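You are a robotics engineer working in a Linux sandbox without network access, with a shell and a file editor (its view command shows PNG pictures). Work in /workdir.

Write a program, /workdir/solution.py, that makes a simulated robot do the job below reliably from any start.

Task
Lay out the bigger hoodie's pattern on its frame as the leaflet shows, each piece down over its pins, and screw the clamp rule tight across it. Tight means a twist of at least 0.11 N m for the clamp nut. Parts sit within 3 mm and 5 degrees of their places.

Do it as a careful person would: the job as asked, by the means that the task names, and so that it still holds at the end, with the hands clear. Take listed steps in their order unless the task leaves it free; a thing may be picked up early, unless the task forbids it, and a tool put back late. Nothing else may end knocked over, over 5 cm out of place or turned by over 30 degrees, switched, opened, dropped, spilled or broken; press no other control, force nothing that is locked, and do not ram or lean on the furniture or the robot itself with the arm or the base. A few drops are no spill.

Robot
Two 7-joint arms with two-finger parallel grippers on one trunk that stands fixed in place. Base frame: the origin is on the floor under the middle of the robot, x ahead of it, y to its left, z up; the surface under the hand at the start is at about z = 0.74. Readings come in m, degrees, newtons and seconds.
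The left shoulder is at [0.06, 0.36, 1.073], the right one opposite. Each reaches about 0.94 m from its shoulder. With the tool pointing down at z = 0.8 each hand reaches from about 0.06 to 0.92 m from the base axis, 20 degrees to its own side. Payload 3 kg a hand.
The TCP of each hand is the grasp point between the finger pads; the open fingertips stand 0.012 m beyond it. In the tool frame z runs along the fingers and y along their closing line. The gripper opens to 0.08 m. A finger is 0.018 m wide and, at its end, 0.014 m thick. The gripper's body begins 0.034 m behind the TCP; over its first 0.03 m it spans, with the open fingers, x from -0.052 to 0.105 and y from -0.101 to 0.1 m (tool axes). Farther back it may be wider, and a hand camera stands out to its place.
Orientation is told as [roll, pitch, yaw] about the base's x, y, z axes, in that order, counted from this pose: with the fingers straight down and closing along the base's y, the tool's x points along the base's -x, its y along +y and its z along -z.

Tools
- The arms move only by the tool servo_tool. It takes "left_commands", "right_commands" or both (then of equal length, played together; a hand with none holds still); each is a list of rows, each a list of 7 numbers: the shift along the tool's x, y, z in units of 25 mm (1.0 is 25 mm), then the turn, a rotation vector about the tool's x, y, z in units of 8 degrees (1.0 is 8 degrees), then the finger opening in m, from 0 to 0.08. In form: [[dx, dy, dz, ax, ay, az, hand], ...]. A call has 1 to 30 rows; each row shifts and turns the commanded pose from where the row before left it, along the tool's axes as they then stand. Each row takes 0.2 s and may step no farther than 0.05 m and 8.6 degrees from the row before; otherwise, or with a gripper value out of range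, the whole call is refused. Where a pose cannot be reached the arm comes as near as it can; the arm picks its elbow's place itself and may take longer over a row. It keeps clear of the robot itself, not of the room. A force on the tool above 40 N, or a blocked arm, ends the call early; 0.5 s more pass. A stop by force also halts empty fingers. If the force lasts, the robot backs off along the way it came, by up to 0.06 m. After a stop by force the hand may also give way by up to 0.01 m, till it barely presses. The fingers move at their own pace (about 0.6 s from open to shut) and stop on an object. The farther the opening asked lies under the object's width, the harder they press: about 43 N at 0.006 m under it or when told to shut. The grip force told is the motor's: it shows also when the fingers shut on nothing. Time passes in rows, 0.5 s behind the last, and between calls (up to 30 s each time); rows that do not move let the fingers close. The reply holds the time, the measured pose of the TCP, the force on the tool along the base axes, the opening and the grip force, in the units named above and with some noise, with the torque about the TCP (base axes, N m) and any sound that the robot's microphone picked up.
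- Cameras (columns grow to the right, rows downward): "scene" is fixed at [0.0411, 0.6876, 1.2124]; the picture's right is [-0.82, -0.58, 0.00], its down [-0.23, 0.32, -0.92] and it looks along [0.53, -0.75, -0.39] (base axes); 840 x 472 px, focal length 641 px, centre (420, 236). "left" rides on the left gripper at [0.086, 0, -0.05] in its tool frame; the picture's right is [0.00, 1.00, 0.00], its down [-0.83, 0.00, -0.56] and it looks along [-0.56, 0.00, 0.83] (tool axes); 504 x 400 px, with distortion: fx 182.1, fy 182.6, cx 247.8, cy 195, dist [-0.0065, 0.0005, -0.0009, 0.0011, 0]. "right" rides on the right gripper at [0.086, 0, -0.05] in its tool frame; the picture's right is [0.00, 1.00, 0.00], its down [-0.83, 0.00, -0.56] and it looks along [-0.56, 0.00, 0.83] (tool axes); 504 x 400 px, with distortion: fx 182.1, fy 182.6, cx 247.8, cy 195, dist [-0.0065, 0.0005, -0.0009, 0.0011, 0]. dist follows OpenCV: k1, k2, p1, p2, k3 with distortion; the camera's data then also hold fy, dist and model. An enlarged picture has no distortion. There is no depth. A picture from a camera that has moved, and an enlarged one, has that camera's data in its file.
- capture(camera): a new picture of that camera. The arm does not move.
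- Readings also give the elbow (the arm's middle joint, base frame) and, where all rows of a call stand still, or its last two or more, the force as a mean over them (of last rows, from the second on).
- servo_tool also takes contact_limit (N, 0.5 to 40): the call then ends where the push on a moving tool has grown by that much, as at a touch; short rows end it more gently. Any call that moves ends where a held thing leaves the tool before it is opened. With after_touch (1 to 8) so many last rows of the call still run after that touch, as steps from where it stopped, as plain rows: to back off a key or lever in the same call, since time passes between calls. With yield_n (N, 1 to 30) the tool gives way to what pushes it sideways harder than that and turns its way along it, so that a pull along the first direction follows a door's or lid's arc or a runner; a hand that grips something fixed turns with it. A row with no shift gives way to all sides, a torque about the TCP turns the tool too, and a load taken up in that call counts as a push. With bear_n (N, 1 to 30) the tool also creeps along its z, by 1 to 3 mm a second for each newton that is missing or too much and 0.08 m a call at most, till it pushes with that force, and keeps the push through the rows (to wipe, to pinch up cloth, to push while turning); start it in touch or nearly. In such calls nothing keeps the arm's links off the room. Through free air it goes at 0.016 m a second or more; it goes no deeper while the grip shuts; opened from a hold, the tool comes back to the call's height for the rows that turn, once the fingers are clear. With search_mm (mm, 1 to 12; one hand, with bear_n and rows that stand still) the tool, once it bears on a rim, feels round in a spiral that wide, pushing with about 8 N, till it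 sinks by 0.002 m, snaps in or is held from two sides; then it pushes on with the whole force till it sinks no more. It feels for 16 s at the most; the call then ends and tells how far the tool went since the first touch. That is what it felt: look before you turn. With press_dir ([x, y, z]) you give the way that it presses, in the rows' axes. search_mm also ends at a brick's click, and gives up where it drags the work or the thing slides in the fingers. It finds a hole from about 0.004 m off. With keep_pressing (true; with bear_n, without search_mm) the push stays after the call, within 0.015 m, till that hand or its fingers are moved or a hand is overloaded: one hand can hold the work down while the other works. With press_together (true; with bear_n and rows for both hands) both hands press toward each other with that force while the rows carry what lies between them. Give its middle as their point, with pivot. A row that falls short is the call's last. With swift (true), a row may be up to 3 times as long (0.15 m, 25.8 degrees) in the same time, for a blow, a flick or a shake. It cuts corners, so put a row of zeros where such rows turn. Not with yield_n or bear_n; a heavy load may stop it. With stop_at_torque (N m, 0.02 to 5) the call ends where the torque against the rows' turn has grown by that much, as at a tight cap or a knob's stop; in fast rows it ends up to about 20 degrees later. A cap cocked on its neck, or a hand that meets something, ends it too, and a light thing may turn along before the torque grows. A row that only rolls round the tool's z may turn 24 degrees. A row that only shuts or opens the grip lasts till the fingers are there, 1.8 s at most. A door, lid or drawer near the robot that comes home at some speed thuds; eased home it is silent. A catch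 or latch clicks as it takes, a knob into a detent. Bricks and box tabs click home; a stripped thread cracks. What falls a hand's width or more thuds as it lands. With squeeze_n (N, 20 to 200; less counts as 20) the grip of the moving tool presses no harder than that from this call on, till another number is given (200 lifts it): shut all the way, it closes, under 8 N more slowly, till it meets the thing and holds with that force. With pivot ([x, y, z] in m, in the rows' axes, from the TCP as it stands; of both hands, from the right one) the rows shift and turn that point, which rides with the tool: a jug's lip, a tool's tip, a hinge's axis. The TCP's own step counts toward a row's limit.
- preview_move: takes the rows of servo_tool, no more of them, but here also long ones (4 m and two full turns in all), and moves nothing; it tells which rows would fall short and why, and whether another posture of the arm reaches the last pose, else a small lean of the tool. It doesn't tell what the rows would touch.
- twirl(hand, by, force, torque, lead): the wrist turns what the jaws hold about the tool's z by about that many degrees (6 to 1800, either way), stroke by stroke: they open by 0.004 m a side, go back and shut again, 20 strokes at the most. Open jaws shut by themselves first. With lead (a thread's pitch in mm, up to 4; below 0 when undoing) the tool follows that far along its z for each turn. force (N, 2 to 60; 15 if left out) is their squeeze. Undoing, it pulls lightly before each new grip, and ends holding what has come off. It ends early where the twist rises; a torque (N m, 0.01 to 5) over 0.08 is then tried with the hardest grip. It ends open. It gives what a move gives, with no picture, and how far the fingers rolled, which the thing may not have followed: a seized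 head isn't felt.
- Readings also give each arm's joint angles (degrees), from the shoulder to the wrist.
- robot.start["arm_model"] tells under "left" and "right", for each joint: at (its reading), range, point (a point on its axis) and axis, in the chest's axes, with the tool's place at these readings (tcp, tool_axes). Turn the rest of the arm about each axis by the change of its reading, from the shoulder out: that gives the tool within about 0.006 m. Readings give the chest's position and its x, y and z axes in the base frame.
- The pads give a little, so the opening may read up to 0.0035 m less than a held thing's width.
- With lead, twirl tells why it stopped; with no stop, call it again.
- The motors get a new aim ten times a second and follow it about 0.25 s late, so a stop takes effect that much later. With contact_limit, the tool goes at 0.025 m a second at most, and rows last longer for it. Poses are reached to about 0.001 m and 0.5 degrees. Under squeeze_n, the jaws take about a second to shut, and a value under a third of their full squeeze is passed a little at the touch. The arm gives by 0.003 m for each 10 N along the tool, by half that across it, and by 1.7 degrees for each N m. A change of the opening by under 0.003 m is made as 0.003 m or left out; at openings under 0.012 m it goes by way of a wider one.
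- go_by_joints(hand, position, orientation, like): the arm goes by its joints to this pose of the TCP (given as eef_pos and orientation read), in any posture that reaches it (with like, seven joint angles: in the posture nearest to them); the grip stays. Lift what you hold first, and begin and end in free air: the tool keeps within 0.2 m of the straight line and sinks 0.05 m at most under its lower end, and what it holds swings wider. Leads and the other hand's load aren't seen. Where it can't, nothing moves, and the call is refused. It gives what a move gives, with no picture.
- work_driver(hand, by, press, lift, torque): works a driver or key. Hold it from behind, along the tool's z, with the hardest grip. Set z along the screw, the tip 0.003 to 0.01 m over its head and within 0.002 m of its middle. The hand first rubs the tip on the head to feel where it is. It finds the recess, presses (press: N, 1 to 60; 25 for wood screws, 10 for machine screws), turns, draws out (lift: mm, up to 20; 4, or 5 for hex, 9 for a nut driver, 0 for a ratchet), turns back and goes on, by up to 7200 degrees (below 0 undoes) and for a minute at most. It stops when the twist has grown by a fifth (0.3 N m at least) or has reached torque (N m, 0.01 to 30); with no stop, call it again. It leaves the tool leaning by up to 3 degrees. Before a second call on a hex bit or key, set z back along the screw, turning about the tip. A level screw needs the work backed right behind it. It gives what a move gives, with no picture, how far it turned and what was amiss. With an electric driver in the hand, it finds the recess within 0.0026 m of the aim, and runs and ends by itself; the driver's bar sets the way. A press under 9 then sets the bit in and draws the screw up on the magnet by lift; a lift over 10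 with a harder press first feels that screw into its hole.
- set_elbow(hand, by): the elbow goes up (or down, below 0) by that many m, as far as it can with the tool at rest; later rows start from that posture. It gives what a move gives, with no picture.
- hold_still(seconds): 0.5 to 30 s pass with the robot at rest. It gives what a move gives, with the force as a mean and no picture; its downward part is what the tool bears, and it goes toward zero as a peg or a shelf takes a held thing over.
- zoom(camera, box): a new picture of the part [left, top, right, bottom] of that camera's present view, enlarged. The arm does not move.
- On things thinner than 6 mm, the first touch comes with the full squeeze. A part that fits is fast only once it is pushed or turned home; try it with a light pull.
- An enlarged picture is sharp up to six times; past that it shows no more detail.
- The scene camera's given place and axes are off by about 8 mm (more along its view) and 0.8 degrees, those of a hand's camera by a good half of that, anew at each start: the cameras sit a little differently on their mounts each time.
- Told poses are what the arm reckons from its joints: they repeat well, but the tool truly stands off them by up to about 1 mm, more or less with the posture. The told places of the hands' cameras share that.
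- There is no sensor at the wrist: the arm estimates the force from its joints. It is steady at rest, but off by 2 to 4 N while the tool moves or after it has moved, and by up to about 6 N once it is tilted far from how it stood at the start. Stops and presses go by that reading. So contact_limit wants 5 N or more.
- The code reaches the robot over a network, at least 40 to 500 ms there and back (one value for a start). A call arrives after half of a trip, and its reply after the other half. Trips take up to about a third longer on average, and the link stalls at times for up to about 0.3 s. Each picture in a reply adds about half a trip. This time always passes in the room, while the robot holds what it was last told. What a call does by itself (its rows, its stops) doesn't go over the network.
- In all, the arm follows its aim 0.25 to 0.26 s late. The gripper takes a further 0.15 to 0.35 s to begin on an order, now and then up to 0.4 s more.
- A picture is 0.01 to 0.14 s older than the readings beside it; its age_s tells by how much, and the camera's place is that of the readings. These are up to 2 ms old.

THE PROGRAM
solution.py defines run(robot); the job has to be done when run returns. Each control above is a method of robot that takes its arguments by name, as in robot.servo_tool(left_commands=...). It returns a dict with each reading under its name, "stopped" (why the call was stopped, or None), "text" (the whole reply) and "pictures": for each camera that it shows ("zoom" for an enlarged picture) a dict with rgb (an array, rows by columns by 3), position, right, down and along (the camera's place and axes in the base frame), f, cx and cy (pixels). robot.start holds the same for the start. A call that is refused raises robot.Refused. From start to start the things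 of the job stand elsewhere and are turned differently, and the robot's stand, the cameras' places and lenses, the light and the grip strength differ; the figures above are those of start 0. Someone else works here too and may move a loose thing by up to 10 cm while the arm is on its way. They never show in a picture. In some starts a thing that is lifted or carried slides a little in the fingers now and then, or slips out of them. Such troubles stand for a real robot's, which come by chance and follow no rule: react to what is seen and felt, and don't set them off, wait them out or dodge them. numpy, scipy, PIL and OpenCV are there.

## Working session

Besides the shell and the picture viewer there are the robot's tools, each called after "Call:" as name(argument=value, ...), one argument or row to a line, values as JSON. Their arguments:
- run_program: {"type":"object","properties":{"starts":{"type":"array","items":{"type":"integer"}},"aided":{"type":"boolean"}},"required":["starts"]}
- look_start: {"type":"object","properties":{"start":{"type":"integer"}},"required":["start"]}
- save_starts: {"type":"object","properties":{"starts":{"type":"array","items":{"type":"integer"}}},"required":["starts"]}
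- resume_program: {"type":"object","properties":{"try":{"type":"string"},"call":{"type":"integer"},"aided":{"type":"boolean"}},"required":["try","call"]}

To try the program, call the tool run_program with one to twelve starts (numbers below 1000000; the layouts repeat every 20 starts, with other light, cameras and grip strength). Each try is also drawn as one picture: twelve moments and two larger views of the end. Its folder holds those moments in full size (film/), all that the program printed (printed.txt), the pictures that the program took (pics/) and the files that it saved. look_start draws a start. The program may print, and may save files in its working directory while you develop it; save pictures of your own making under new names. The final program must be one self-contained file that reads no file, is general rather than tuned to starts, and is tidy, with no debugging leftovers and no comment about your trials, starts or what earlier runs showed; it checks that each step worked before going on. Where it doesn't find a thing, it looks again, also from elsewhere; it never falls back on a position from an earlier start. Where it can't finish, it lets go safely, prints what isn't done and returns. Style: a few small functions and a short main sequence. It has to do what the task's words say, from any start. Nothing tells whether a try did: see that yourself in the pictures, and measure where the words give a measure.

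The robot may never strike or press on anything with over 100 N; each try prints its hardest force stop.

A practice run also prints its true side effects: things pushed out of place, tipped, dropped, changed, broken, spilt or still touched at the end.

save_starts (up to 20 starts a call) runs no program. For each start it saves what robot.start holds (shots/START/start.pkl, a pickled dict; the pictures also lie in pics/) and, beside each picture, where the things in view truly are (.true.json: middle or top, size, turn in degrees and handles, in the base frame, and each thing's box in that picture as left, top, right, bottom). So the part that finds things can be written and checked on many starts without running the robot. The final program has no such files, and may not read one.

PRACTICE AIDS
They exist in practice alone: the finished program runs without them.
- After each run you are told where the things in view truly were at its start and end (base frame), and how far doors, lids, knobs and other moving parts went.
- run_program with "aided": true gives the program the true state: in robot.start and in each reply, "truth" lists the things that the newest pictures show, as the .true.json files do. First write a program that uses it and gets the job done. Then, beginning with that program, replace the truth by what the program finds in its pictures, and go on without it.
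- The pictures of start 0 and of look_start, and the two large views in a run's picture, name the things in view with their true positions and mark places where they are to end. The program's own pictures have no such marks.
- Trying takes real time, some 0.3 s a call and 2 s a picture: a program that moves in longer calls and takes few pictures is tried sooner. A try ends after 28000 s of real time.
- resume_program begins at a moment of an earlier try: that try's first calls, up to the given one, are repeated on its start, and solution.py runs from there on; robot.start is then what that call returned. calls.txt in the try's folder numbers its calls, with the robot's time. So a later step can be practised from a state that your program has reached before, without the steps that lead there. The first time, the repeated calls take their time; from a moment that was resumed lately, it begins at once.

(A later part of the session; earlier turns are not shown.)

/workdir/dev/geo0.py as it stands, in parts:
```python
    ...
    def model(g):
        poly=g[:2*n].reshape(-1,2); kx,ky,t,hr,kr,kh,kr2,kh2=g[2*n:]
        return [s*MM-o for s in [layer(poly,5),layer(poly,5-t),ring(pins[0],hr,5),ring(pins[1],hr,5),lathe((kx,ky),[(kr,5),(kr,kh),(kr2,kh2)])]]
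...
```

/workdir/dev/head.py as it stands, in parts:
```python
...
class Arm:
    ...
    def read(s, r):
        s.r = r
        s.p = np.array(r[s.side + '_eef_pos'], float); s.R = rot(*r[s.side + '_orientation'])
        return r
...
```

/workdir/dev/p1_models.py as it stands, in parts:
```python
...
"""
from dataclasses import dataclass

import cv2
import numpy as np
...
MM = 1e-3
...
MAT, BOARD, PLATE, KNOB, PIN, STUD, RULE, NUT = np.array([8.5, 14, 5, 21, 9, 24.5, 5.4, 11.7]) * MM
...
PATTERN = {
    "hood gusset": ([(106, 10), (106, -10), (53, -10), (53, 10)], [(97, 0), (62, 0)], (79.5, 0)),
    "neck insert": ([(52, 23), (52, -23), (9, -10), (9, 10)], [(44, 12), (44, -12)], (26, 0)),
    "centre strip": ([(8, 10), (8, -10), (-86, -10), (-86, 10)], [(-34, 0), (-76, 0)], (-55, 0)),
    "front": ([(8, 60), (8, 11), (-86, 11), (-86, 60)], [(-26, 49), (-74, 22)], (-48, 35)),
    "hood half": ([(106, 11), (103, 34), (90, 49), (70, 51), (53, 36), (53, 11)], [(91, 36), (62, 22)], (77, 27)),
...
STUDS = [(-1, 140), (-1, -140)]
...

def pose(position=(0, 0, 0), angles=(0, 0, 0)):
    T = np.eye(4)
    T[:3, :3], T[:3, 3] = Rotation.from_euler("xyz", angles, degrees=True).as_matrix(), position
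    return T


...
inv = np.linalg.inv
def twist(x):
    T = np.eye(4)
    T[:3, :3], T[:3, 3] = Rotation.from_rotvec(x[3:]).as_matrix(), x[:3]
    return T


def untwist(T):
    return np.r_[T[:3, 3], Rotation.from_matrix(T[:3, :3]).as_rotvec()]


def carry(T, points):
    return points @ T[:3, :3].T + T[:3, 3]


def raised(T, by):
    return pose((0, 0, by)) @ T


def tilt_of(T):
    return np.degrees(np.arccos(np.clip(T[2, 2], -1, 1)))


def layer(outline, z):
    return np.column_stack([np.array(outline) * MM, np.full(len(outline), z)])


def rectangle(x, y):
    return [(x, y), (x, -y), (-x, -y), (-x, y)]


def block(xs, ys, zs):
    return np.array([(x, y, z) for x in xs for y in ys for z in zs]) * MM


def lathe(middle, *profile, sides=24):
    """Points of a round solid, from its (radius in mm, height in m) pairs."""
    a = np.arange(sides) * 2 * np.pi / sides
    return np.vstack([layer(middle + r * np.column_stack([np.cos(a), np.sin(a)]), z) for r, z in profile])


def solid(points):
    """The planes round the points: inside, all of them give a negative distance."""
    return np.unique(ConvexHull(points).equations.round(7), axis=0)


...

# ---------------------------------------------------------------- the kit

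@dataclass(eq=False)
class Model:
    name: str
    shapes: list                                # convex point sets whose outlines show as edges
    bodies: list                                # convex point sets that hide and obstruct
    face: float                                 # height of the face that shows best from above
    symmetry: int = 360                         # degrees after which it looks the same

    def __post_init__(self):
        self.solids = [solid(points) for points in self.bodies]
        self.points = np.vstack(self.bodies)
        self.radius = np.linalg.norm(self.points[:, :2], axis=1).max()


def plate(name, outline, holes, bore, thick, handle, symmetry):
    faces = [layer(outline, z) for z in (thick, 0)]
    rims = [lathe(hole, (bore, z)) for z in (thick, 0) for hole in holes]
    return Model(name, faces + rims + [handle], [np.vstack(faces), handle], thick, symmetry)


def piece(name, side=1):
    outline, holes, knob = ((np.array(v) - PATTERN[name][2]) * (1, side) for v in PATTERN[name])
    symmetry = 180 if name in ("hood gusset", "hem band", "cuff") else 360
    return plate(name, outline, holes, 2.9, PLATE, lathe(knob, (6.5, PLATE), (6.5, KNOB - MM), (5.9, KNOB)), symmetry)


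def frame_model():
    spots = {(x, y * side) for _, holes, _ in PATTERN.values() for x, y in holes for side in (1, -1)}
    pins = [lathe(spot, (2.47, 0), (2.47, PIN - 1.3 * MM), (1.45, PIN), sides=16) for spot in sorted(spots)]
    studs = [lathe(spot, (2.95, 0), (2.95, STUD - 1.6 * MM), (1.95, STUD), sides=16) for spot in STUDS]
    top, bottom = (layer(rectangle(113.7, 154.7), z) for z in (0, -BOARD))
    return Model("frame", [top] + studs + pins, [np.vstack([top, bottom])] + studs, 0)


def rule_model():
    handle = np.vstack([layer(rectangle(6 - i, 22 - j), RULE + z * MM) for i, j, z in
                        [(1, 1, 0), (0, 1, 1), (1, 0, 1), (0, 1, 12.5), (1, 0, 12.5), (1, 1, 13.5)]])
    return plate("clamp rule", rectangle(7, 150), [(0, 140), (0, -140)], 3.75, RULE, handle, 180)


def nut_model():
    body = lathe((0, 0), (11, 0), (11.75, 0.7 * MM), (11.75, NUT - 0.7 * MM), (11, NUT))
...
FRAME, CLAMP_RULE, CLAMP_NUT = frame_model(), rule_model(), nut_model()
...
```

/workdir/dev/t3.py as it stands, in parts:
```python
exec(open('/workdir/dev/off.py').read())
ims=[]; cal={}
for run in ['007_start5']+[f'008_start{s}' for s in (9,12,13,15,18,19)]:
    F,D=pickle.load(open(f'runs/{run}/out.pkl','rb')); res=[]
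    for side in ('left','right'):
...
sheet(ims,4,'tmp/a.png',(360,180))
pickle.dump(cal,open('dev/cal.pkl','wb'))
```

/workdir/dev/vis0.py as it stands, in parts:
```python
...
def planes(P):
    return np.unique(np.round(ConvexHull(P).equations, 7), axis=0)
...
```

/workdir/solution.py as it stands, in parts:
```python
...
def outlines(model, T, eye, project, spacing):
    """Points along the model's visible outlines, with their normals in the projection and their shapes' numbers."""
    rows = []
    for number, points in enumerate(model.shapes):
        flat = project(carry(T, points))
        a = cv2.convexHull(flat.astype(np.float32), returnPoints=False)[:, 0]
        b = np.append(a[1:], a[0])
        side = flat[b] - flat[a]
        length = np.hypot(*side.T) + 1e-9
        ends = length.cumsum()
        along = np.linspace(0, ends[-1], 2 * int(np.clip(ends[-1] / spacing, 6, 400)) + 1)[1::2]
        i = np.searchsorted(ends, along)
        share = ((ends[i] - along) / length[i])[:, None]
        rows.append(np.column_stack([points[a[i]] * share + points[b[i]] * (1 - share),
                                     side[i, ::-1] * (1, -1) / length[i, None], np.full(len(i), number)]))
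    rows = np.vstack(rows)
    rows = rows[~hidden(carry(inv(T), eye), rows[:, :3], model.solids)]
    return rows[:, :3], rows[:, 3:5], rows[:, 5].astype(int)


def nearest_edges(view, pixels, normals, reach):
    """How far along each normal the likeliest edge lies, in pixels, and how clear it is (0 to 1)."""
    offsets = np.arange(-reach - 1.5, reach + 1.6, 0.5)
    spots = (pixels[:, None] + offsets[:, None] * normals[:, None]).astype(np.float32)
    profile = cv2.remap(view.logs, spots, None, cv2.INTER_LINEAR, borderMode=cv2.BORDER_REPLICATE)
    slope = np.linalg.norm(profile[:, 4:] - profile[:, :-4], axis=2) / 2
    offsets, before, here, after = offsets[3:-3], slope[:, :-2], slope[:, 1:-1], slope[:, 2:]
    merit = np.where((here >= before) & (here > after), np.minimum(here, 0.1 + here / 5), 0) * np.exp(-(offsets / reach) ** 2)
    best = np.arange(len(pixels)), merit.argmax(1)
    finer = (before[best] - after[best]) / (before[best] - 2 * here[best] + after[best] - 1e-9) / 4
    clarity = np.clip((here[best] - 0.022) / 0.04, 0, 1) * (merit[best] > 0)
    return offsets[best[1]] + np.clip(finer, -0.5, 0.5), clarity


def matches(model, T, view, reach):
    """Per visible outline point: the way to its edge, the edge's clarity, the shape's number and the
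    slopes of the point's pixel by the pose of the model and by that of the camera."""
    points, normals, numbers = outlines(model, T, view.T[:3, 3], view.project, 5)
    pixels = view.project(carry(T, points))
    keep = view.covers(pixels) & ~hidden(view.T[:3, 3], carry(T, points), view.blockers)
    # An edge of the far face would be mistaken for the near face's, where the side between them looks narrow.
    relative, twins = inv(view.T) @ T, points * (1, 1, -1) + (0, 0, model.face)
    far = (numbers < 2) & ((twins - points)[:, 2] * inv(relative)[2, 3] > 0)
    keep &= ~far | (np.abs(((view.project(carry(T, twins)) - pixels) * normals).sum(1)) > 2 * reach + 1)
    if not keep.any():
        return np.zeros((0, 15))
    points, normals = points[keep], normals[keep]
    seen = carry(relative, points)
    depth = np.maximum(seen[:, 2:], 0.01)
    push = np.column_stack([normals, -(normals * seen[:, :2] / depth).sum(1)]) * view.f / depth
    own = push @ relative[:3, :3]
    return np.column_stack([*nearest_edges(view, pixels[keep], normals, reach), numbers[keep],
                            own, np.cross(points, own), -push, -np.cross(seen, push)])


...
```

View /workdir/tmp/a.png

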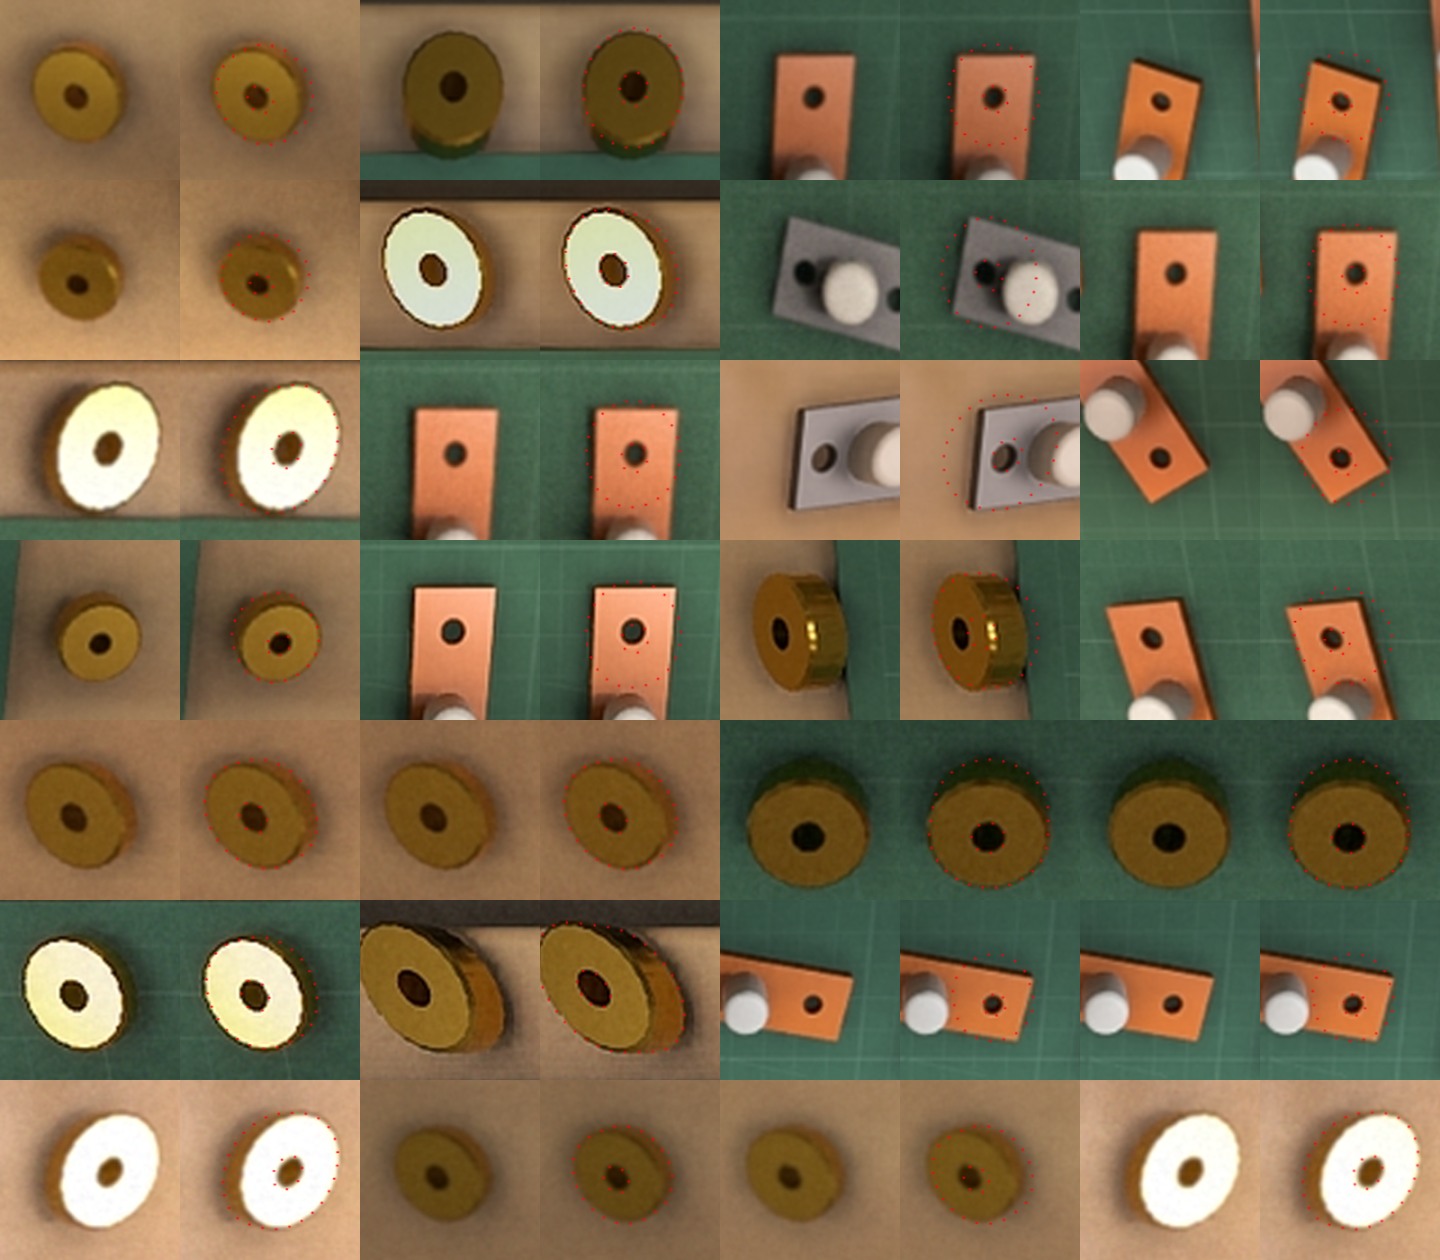

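```bash
cd /workdir && cp -r dev/p1_models.py dev/p1_old.py && cp dev/p2_vision.py dev/p2_old.py && python3 - <<'EOF'
s=open('dev/p1_models.py').read()
a=s.index('def solid(points):'); b=s.index('# ---------------------------------------------------------------- the kit')
s=s[:a]+'''class Solid:
    """A convex body: its corners, and its planes, all of which give a negative distance inside."""

    def __init__(self, points, planes=None):
        self.points, self.middle = points, points.mean(0)
        self.planes = np.unique(ConvexHull(points).equations.round(7), axis=0) if planes is None else planes
        self.radius = np.linalg.norm(points - self.middle, axis=1).max()

    def distances(self, points):
        return points @ self.planes[:, :3].T + self.planes[:, 3]

    def gap(self, other):
        return max(self.distances(other.points).min(0).max(), other.distances(self.points).min(0).max())


def placed(T, solids):
    back = inv(T)
    return [Solid(carry(T, solid.points), solid.planes @ back) for solid in solids]


def prism(outline, bottom, top):
    return Solid(np.vstack([layer(outline, bottom), layer(outline, top)]))


def hidden(eye, points, solids):
    """Which points a solid hides from the eye."""
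    out = np.zeros(len(points), bool)
    for solid in solids:
        a, b = solid.distances(eye) + 0.3 * MM, solid.distances(points) + 0.3 * MM
        with np.errstate(all="ignore"):
            t = a / (a - b)
        out |= np.where(a > b, t, 0).max(1, initial=0) < np.where(a < b, t, 1).min(1, initial=1)
    return out


def crowding(solids, obstacles):
    """Grows as the solids come near to the obstacles; above 1, they may touch."""
    middles, radii = np.array([o.middle for o in obstacles]), np.array([o.radius for o in obstacles])
    gaps = [solid.gap(obstacles[i]) for solid in solids
            for i in np.flatnonzero(np.linalg.norm(middles - solid.middle, axis=1) < radii + solid.radius + 10 * MM)]
    return np.linalg.norm(MM / np.maximum(gaps + [1], 0.01 * MM), 4)


'''+s[b:]
a=s.index('@dataclass(eq=False)\nclass Model')
s=s[:a]+'''class Model:
    """A part of the kit, with its origin in its underside, below its handle."""

    def __init__(self, name, shapes, solids, face=0.0, symmetry=360, width=0.0, grip_height=0.0):
        self.name, self.solids = name, solids
        self.shapes = shapes                    # convex point sets whose outlines show as edges, the two faces first
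        self.face = face                        # height of the upper face
        self.symmetry = symmetry                # degrees after which it looks the same
        self.width = width                      # between the fingers
        self.grip_height = grip_height          # of the fingertips
        self.points = np.vstack([solid.points for solid in solids])
        self.radius = np.linalg.norm(self.points[:, :2], axis=1).max()


def plate(name, outline, holes, bore, thick, handle, *rest):
    faces = [layer(outline, z) for z in (thick, 0)]
    rims = [lathe(hole, (bore, z)) for z in (thick, 0) for hole in holes]
    return Model(name, faces + rims + [handle], [prism(outline, 0, thick), Solid(handle)], thick, *rest)


def piece(name, side):
    outline, holes, _ = ((np.array(v) - PATTERN[name][2]) * (1, side) for v in PATTERN[name])
    knob = lathe((0, 0), (6.5, PLATE), (6.5, KNOB - MM), (5.9, KNOB))
    symmetry = 180 if name in ("hood gusset", "hem band", "cuff") else 360
    return plate(name, outline, holes, 2.9, PLATE, knob, symmetry, 13 * MM, PIN + 2 * MM)


def frame_model():
    spots = {(x, y * side) for _, holes, _ in PATTERN.values() for x, y in holes for side in (1, -1)}
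    pins = [lathe(spot, (2.47, 0), (2.47, PIN - 1.3 * MM), (1.45, PIN), sides=16) for spot in sorted(spots)]
    studs = [lathe(spot, (2.95, 0), (2.95, STUD - 1.6 * MM), (1.95, STUD), sides=16) for spot in STUDS]
    board = rectangle(113.7, 154.7)
    return Model("frame", [layer(board, 0)] + studs + pins, [prism(board, -BOARD, 0)]), [Solid(p) for p in studs + pins]


def rule_model():
    handle = np.vstack([layer(rectangle(6 - i, 22 - j), RULE + z * MM) for i, j, z in
                        [(1, 1, 0), (0, 1, 1), (1, 0, 1), (0, 1, 12.5), (1, 0, 12.5), (1, 1, 13.5)]])
    return plate("clamp rule", rectangle(7, 150), [(0, 140), (0, -140)], 3.75, RULE, handle, 180, 44 * MM, RULE + 2.5 * MM)


def nut_model():
    rims = [lathe((0, 0), (r, z)) for r, inset in [(11.3, 0.25 * MM), (3.35, 0)] for z in (NUT - inset, inset)]
    body = lathe((0, 0), (11, 0), (11.75, 0.7 * MM), (11.75, NUT - 0.7 * MM), (11, NUT))
    return Model("clamp nut", rims, [Solid(body)], NUT, 1, 23.5 * MM, 3 * MM)


def leaflet_steps():
    """(model, seat on the frame) of every part, in the leaflet's order."""
    steps = []
    for name, (_, _, (x, y)) in PATTERN.items():
        for side in (1, -1) if y else (1,):
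            alike = side < 0 and name in ("side panel", "cuff")
            steps.append((steps[-1][0] if alike else piece(name, side), pose((x * MM, y * side * MM, 0))))
    steps.append((CLAMP_RULE, pose((STUDS[0][0] * MM, 0, PLATE))))
    return steps + [(CLAMP_NUT, pose((x * MM, y * MM, PLATE + RULE))) for x, y in STUDS]


(FRAME, POSTS), CLAMP_RULE, CLAMP_NUT = frame_model(), rule_model(), nut_model()
STEPS = leaflet_steps()
LEAFLET = Solid(np.vstack([block((129, 330), (-216, 216), [-14]), block((289, 330), (-216, 216), [254])]))
CAMERA = Solid(block((68, 107), (-20, 20), (-46, -100)))


@lru_cache
def hand_solids(opening):
    """The fingers and the gripper's body in the tool's axes."""
    inner = opening / MM / 2
    fingers = [block((-x, x), s * (inner + np.array(ys)), zs) for s in (1, -1)
               for x, ys, zs in [(9.3, (0, 14.7), (-7, 11.2)), (11, (5, 26.5), (-38, -22))]]
    necks = [np.vstack([block((-10, 10), s * (inner + np.array(ys)), [z]) for ys, z in [((7, 14.7), -6), ((12, 26.5), -24)]])
             for s in (1, -1)]
    body = np.vstack([block((-20, 20), (-102, 102), (-36, -110)), block((-31, 31), (-40, 40), (-36, -110))])
    return [Solid(points) for points in fingers + necks + [body, block((-53, -30), (-17, 17), (-46, -84))]]
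'''
s=s.replace('from dataclasses import dataclass\n','from dataclasses import dataclass\nfrom functools import lru_cache\n')
open('dev/p1_models.py','w').write(s)
EOF
cat > dev/p2_vision.py <<'EOF'


# ---------------------------------------------------------------- seeing

class View:
    """An enlarged picture, with the pose of its camera and the solids that stand in its way."""

    def __init__(self, picture, correction, blockers):
        axes = np.column_stack([picture["right"], picture["down"], picture["along"]])
        self.T = twist(np.r_[picture["position"], Rotation.from_matrix(axes).as_rotvec()]) @ correction
        self.f, self.middle = picture["f"], np.array([picture["cx"], picture["cy"]]) - 0.5
        self.rgb, self.blockers = picture["rgb"], blockers
        self.logs = cv2.GaussianBlur(np.log(self.rgb.astype(np.float32) + 25), (0, 0), 0.8)
        self.unexplained = np.pad(np.ones(np.array(self.rgb.shape[:2]) - 8, np.uint8), 4)

    def project(self, points):
        seen = (points - self.T[:3, 3]) @ self.T[:3, :3]
        return seen[..., :2] / np.maximum(seen[..., 2:], 0.01) * self.f + self.middle

    def covers(self, pixels):
        return ((pixels > 3) & (pixels < np.array(self.rgb.shape[1::-1]) - 4)).all(-1)

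    def pixels_per_mm(self, point):
        return self.f * MM / np.linalg.norm(point - self.T[:3, 3])

    def explain(self, points, inside=False):
        """Keeps the outline of a known shape, or all of it, out of later searches."""
        hull = cv2.convexHull(self.project(points).round().astype(np.int32))
        cv2.polylines(self.unexplained, [hull], True, 0, int(3 * self.pixels_per_mm(points.mean(0))) + 4)
        if inside:
            cv2.fillConvexPoly(self.unexplained, hull, 0)

    def from_above(self, middle, cells, cell):
        """The colours and the unexplained share on a level grid round the middle."""
        steps = (np.arange(cells) + 0.5 - cells / 2) * cell
        pixels = self.project(middle + np.dstack([*np.meshgrid(steps, steps), np.zeros((cells, cells))])).astype(np.float32)
        return (cv2.remap(self.logs, pixels, None, cv2.INTER_LINEAR, borderMode=cv2.BORDER_REPLICATE),
                cv2.remap(self.unexplained, pixels, None, cv2.INTER_NEAREST))


def outlines(model, T, eye, project, spacing):
    """Points along the model's visible outlines, with their normals in the projection and their shapes' numbers."""
    rows = []
    for number, points in enumerate(model.shapes):
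        flat = project(carry(T, points))
        a = cv2.convexHull(flat.astype(np.float32), returnPoints=False)[:, 0]
        b = np.append(a[1:], a[0])
        side = flat[b] - flat[a]
        length = np.hypot(*side.T) + 1e-9
        ends = length.cumsum()
        along = (np.arange(count := min(max(int(ends[-1] / spacing), 6), 400)) + 0.5) * ends[-1] / count
        i = np.searchsorted(ends, along)
        share = ((ends[i] - along) / length[i])[:, None]
        rows.append(np.column_stack([points[a[i]] * share + points[b[i]] * (1 - share),
                                     side[i, ::-1] * (1, -1) / length[i, None], np.full(count, number)]))
    rows = np.vstack(rows)
    rows = rows[~hidden((eye - T[:3, 3]) @ T[:3, :3], rows[:, :3], model.solids)]
    return rows[:, :3], rows[:, 3:5], rows[:, 5].astype(int)


def nearest_edges(view, pixels, normals, reach):
    """How far along each normal the likeliest edge lies, in pixels, and how clear it is (0 to 1)."""
    offsets = np.arange(-reach - 1.5, reach + 1.6, 0.5)
    spots = (pixels[:, None] + offsets[:, None] * normals[:, None]).astype(np.float32)
    profile = cv2.remap(view.logs, spots, None, cv2.INTER_LINEAR, borderMode=cv2.BORDER_REPLICATE)
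    slope = np.linalg.norm(profile[:, 4:] - profile[:, :-4], axis=2) / 2
    offsets, before, here, after = offsets[3:-3], slope[:, :-2], slope[:, 1:-1], slope[:, 2:]
    merit = np.where((here >= before) & (here > after), np.minimum(here, 0.1 + here / 5), 0) * np.exp(-(offsets / reach) ** 2)
    best = np.arange(len(pixels)), merit.argmax(1)
    finer = (before[best] - after[best]) / (before[best] - 2 * here[best] + after[best] - 1e-9) / 4
    clarity = np.clip((here[best] - 0.02) / 0.03, 0, 1) * (merit[best] > 0)
    return offsets[best[1]] + np.clip(finer, -0.5, 0.5), clarity


def matches(model, T, view, reach):
    """Per visible outline point: the way to its edge, the edge's clarity, the shape's number and the
    slopes of the point's pixel by the pose of the model and by that of the camera."""
    points, normals, numbers = outlines(model, T, view.T[:3, 3], view.project, 4)
    pixels = view.project(carry(T, points))
    keep = view.covers(pixels)
    keep[keep] = ~hidden(view.T[:3, 3], carry(T, points[keep]), view.blockers)
    # An edge of the far face would be mistaken for the near face's, where the side between them looks narrow.
    relative, twins = inv(view.T) @ T, points * (1, 1, -1) + (0, 0, model.face)
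    far = (numbers < 2) & ((twins - points)[:, 2] * (inv(relative)[2, 3] - model.face / 2) > 0) & (model.face > 0)
    keep &= ~far | (np.abs(((view.project(carry(T, twins)) - pixels) * normals).sum(1)) > 2 * reach + 1)
    if not keep.any():
        return np.zeros((0, 15))
    points, normals = points[keep], normals[keep]
    seen = carry(relative, points)
    depth = np.maximum(seen[:, 2:], 0.01)
    push = np.column_stack([normals, -(normals * seen[:, :2] / depth).sum(1)]) * view.f / depth
    own = push @ relative[:3, :3]
    return np.column_stack([*nearest_edges(view, pixels[keep], normals, reach), numbers[keep],
                            own, np.cross(points, own), -push, -np.cross(seen, push)])


def fit(model, guess, views, doubt, within=2.5, camera_doubt=(1e-4, 1e-4)):
    """Draws the model onto the edges within some mm of it; gives its pose and the share of its outline that was found.

    doubt is that about the guess, in mm and degrees. With camera_doubt, the camera's seat on the hand is
    fitted too, and the views are corrected.
    """
    prior = np.repeat(np.r_[doubt, camera_doubt] * np.tile([MM, np.radians(1)], 2), 3) ** -2.0
    scale = views[0].pixels_per_mm(guess[:3, 3])
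    T, seat = guess, np.eye(4)
    for reach in np.geomspace(max(within * scale, 5), last := max(0.45 * scale, 2), 7).tolist() + [last]:
        rows = np.vstack([matches(model, T, view, reach) for view in views])
        if len(rows) < 15:
            return guess, 0.0
        miss, clarity, numbers, slopes = rows[:, 0], rows[:, 1], rows[:, 2].astype(int), rows[:, 3:]
        offset, step = np.r_[untwist(inv(guess) @ T), untwist(seat)], np.zeros(12)
        for _ in range(4):
            weights = clarity / (1 + ((miss - slopes @ step) / (0.25 * reach)) ** 2) / (0.25 * reach + 1) ** 2
            step = np.linalg.solve(slopes.T * weights @ slopes + np.diag(prior), slopes.T @ (weights * miss) - prior * offset)
        T, seat = T @ twist(step[:6]), seat @ twist(step[6:])
        for view in views:
            view.T = view.T @ twist(step[6:])
    found = clarity * (np.abs(miss - slopes @ step) < last / 2)
    weights = np.maximum(np.bincount(numbers), 8)[numbers] ** -0.5
    return T, float(found @ weights / weights.sum())


def edge_maps(view, middle, cells, cell):
    """For eight directions, how clear an unexplained edge passes each cell of a level grid round the middle."""
    colours, unexplained = view.from_above(middle, 2 * cells, cell / 2)
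    gx, gy = (cv2.Sobel(colours, cv2.CV_32F, *order) / 8 for order in ((1, 0), (0, 1)))
    xx, yy, xy = (gx * gx).sum(2), (gy * gy).sum(2), (gx * gy).sum(2)
    strength = np.clip((np.sqrt(xx + yy) - 0.025) / 0.06, 0, 1) * unexplained
    angle = np.arctan2(2 * xy, xx - yy) / 2
    maps = [cv2.dilate(strength * np.square(np.cos(angle - k * np.pi / 8)) ** 4, np.ones((2, 2))) for k in range(8)]
    return [cv2.resize(m, (cells, cells), interpolation=cv2.INTER_AREA) for m in maps]


def clutter(view, middle, half, cell=2 * MM):
    """(strength, place) of the spots in a level square where unexplained edges run crosswise, strongest first."""
    span, margin = 2 * round(half / cell) + 1, 12
    dense = np.array([cv2.GaussianBlur(m, (0, 0), 10 * MM / cell) for m in edge_maps(view, middle, span + 2 * margin, cell)])
    crosswise = np.sqrt(dense[:4] * dense[4:]).mean(0)
    peaks = crosswise * (crosswise == cv2.dilate(crosswise, np.ones((13, 13))))
    ys, xs = np.nonzero(peaks[margin:-margin, margin:-margin] > 0.01)
    return sorted([(peaks[y + margin, x + margin], middle + np.array([x - span // 2, y - span // 2, 0]) * cell)
                   for x, y in zip(xs, ys)], key=lambda item: -item[0])


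def search(model, view, middle, half, turns, cell=2 * MM):
    """Slides the model, in each of the turns, over a level square; gives the best (score, pose) of each, best first."""
    eye, span, margin = view.T[:3, 3], 2 * round(half / cell) + 1, round(model.radius * 1.3 / cell) + 16
    maps = [m - 0.6 * cv2.blur(m, (7, 7)) for m in edge_maps(view, middle + (0, 0, model.face), span + 2 * margin, cell)]
    level = middle[2] + model.face

    def on_grid(points):
        return (eye + (points - eye) * ((level - eye[2]) / (points[:, 2:] - eye[2])) - middle)[:, :2] / cell

    found = []
    for turn in turns:
        T = raised(turn, -carry(turn, model.points)[:, 2].min() * (model is not FRAME))
        T[:3, 3] += middle
        points, normals, _ = outlines(model, T, eye, on_grid, 2 + model.radius / cell / 12)
        spots = np.clip(on_grid(carry(T, points)).round().astype(int) + margin, 0, 2 * margin)
        directions = (np.arctan2(normals[:, 1], normals[:, 0]) * 8 / np.pi).round().astype(int) % 8
        total = np.zeros((span, span), np.float32)
        for (x, y), k in zip(spots.tolist(), directions.tolist()):
            total += maps[k][y:y + span, x:x + span]
        _, best, _, spot = cv2.minMaxLoc(total)
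        T[:2, 3] += (np.array(spot) - span // 2) * cell
        found.append((best / len(spots), T))
    return sorted(found, key=lambda item: -item[0])


@lru_cache
def turns_of(model, askew=False):
    """The ways in which a part may lie: flat or, if askew, propped up or tipped over."""
    ups = [np.array([0, 0, 1.0])]
    if askew:
        propped = [pose(angles=(tilt, 0, way))[:3, 2] for tilt in (20, 40, 60) for way in range(0, model.symmetry, 45)]
        for up in propped + list(-Solid(model.points).planes[:, :3]):
            if np.max(np.array(ups) @ up) < np.cos(np.radians(14)):
                ups.append(up)
    full = 360 if askew else model.symmetry
    count = int(np.ceil(np.radians(full) * model.radius / (3.2 * MM)))
    rests = [twist(np.r_[0, 0, 0, Rotation.align_vectors([[0, 0, 1]], [up])[0].as_rotvec()]) for up in ups]
    return [pose(angles=(0, 0, yaw)) @ rest for yaw in np.arange(count) * full / count for rest in rests]


def patch(views, middle, colour, cell=2 * MM, cells=700):
    """The outline, in mm, of the largest level patch of a colour."""
    seen = np.zeros((cells, cells), np.uint8)
    for view in views:
        colours, unexplained = view.from_above(middle, cells, cell)
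        seen |= colour(*np.moveaxis(colours, 2, 0)) & unexplained
    contours, _ = cv2.findContours(cv2.morphologyEx(seen, cv2.MORPH_OPEN, np.ones((3, 3))), cv2.RETR_EXTERNAL, cv2.CHAIN_APPROX_SIMPLE)
    large = [contour[:, 0] for contour in contours if cv2.contourArea(contour) * cell ** 2 > 0.003]
    return ((cv2.convexHull(np.vstack(large))[:, 0] + 0.5 - cells / 2) * cell + middle[:2]) / MM if large else None
EOF
cat > dev/off.py <<'EOF'
import sys,pickle,time,json,glob
import numpy as np
np.set_printoptions(precision=2,suppress=True,linewidth=170)
exec(open('/workdir/dev/p1_models.py').read()+open('/workdir/dev/p2_vision.py').read())
def mk(d,corr=np.eye(4)):
    T=d['camT']
    v=View(dict(position=T[:3,3],right=T[:3,0],down=T[:3,1],along=T[:3,2],f=d['f'],cx=d['middle'][0]+.5,cy=d['middle'][1]+.5,rgb=d['rgb']),corr,placed(d['T'],hand_solids(d.get('width',0.08)))); v.d=d
    return v
def draw(view,items,scale=1):
    im=cv2.resize(view.rgb[...,::-1],None,fx=scale,fy=scale,interpolation=cv2.INTER_CUBIC)
    for m,T in items:
        P,n,k=outlines(m,T,view.T[:3,3],view.project,5); P=carry(T,P); P=P[~hidden(view.T[:3,3],P,view.blockers)]
        for u in view.project(P):
            if np.abs(u).max()<3000: cv2.circle(im,tuple(int(v) for v in np.round(((u+.5)*scale-.5)*16)),10,(0,0,255),-1,cv2.LINE_AA,4)
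    return im
def sheet(ims,cols,path,size=(504,396)):
    ims=[cv2.resize(i,size,interpolation=cv2.INTER_AREA) for i in ims]; ims+=[ims[0]*0]*(-len(ims)%cols)
    cv2.imwrite(path,np.vstack([np.hstack(ims[i:i+cols]) for i in range(0,len(ims),cols)]))
def ang(T): return Rotation.from_matrix(T[:3,:3]).as_euler('xyz',degrees=True)
def truth(s):
    T={}
    for c in ['scene','left','right']:
        for t in json.load(open(f'/workdir/shots/{s%20}/pics/000_{c}.true.json'))['things']: T[(t['name'],tuple(t['centre']))]=t
    return list(T.values())
EOF
cat > dev/t4.py <<'EOF'
exec(open('/workdir/dev/off.py').read())
cal=pickle.load(open('dev/cal.pkl','rb'))
kinds=list(dict.fromkeys(m for m,_ in STEPS))
print([(m.name,len(turns_of(m)),len(turns_of(m,True))) for m in kinds])
for run in sys.argv[1:]:
    F,D=pickle.load(open('runs/'+run+'/out.pkl','rb')); s=int(run.split('start')[1]); tr=truth(s)
    F=cal[run,'left'][0]; F=pose(F[:3,3],(0,0,ang(F)[2]))
    W=[mk(d,cal[run,d['side']][1]) for d in D if d['tag'] in ('wide','rule')]
    for v in W:
        for b in v.blockers+placed(F,[LEAFLET]): v.explain(b.points,True)
    mid=carry(F,np.array([0,0,-BOARD]))
    mat=patch(W,mid,lambda r,g,b:(g-r>0.2)&(g>b)); cloth=patch(W,mid-(0,0,MAT),lambda r,g,b:(r-g>0.4)&(r+b-2*g>0.35))
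    print(run,cv2.minAreaRect((mat-F[:2,3]/MM).astype(np.float32)),(cloth-F[:2,3]/MM).min(0),(cloth-F[:2,3]/MM).max(0))
    z=mid[2]-MAT
    mound=Solid(np.vstack([layer(cloth,z),layer((cloth+cloth.mean(0))/2,z+0.06)]))
    wanted=[m for m,_ in STEPS]; known=[]; t=time.time()
    for askew in (False,True):
      for d in D:
        if d['tag']!='tile' or not wanted: continue
        v=mk(d,cal[run,d['side']][1]); mid=d['P'].copy(); mid[2]=F[2,3]-BOARD-MAT/2
        for b in v.blockers+placed(F,[LEAFLET])+[mound]: v.explain(b.points,True)
        for m,T in known+[(FRAME,F)]:
            for sh in m.shapes: v.explain(carry(T,sh))
        tried=[]
        while wanted:
            c=[(k,p) for k,p in clutter(v,mid,0.08) if all(np.linalg.norm(p-q)>0.02 for q in tried)]
            if not c or c[0][0]<0.02: break
            k,p=c[0]; tried.append(p); t1=time.time()
            hits=sorted([(sc,m,G) for m in set(wanted) for sc,G in search(m,v,p,m.radius*0.9+0.01,turns_of(m,askew))[:3 if askew else 1]],key=lambda h:-h[0])[:4]
            (P,q),sc,m=max([(fit(m,G,[v],(8,15)),sc,m) for sc,m,G in hits],key=lambda h:h[0][1])
            cc=carry(P,(m.points.min(0)+m.points.max(0))/2); tt=min(tr,key=lambda t:np.linalg.norm(t['centre']-cc))
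            if q<0.9 or askew: print(askew,f'k{k:.3f}',((p-F[:3,3])/MM)[:2].round(),m.name,f's{sc:.2f} q{q:.2f} tilt{tilt_of(P):.0f}',tt['name'],((cc-tt['centre'])/MM).round(1),tt['tilt'],round(time.time()-t1,1))
            if q>0.72:
                known.append((m,P)); wanted.remove(m)
                for sh in m.shapes: v.explain(carry(P,sh))
    print('missing',[m.name for m in wanted],time.time()-t)
EOF
export OMP_NUM_THREADS=1; (python3 dev/t4.py 008_start9 008_start12 > tmp/t9.txt 2>&1 &) ; python3 dev/t4.py 008_start19 008_start13 > tmp/t19.txt 2>&1; sleep 20; cat tmp/t9.txt tmp/t19.txt
```

```text
[('hood gusset', 28, 1792), ('neck insert', 69, 3174), ('centre strip', 126, 5418), ('front', 121, 4598), ('front', 121, 4598), ('hood half', 66, 2904), ('hood half', 66, 2904), ('yoke', 69, 2967), ('yoke', 69, 2967), ('hem band', 81, 4374), ('side panel', 109, 4687), ('cuff', 21, 1428), ('sleeve', 129, 5418), ('sleeve', 129, 5418), ('clamp rule', 148, 5900), ('clamp nut', 1, 1248)]
008_start9 ((61.0, 2.0), (694.0, 512.0), 90.0) [ 71. 435.] [361. 679.]
False k0.165 [-140.    9.] centre strip s0.47 q0.56 tilt3 hem band [21.9 31.6 -6.4] 0 1.1
False k0.090 [-106.  -17.] side panel s0.35 q0.31 tilt4 hem band [42.9  0.2 -8. ] 0 1.0
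False k0.066 [-120.   97.] centre strip s0.34 q0.31 tilt3 hood gusset [  7.5 -83.4  -7. ] 0 1.1
False k0.062 [-122.   47.] front s0.31 q0.32 tilt5 hood gusset [ 22.3 -86.1  -8.9] 0 1.1
False k0.045 [-162.   99.] centre strip s0.34 q0.39 tilt2 hood gusset [-73.7  -7.8  -4.7] 0 1.1
False k0.037 [-160.   47.] centre strip s0.35 q0.31 tilt3 hood gusset [  7.5 -83.4  -7. ] 0 1.2
False k0.067 [-74. 159.] front s0.34 q0.32 tilt1 hood gusset [ 22.3 -84.7  -8. ] 0 0.9
False k0.066 [-172.  249.] side panel s0.39 q0.51 tilt8 front piece [-63.9  -3.9  -3.4] 0 0.8
False k0.065 [-184.  155.] side panel s0.37 q0.49 tilt3 hood gusset [-74.2  11.6  -4.7] 0 0.8
False k0.063 [-176.  199.] side panel s0.38 q0.45 tilt4 side panel [-74.1  18.6  -6.4] 0 0.8
False k0.054 [-76. 255.] front s0.28 q0.43 tilt13 side panel [-39.1 -11.4  -8.3] 0 0.8
False k0.050 [-118.  251.] centre strip s0.40 q0.48 tilt6 front piece [-65.1  -5.5   7.3] 0 0.8
False k0.049 [-124.  209.] side panel s0.38 q0.49 tilt3 hood gusset [-74.2  11.6  -4.7] 0 0.8
False k0.043 [-72. 201.] centre strip s0.27 q0.28 tilt0 hood gusset [ 44.5 -47.5  -7.2] 0 0.8
False k0.095 [-190.  345.] side panel s0.38 q0.52 tilt7 front piece [-64.4  -3.8  -0.8] 0 0.9
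False k0.058 [-176.  301.] side panel s0.41 q0.52 tilt7 front piece [-64.4  -3.8  -0.8] 0 0.9
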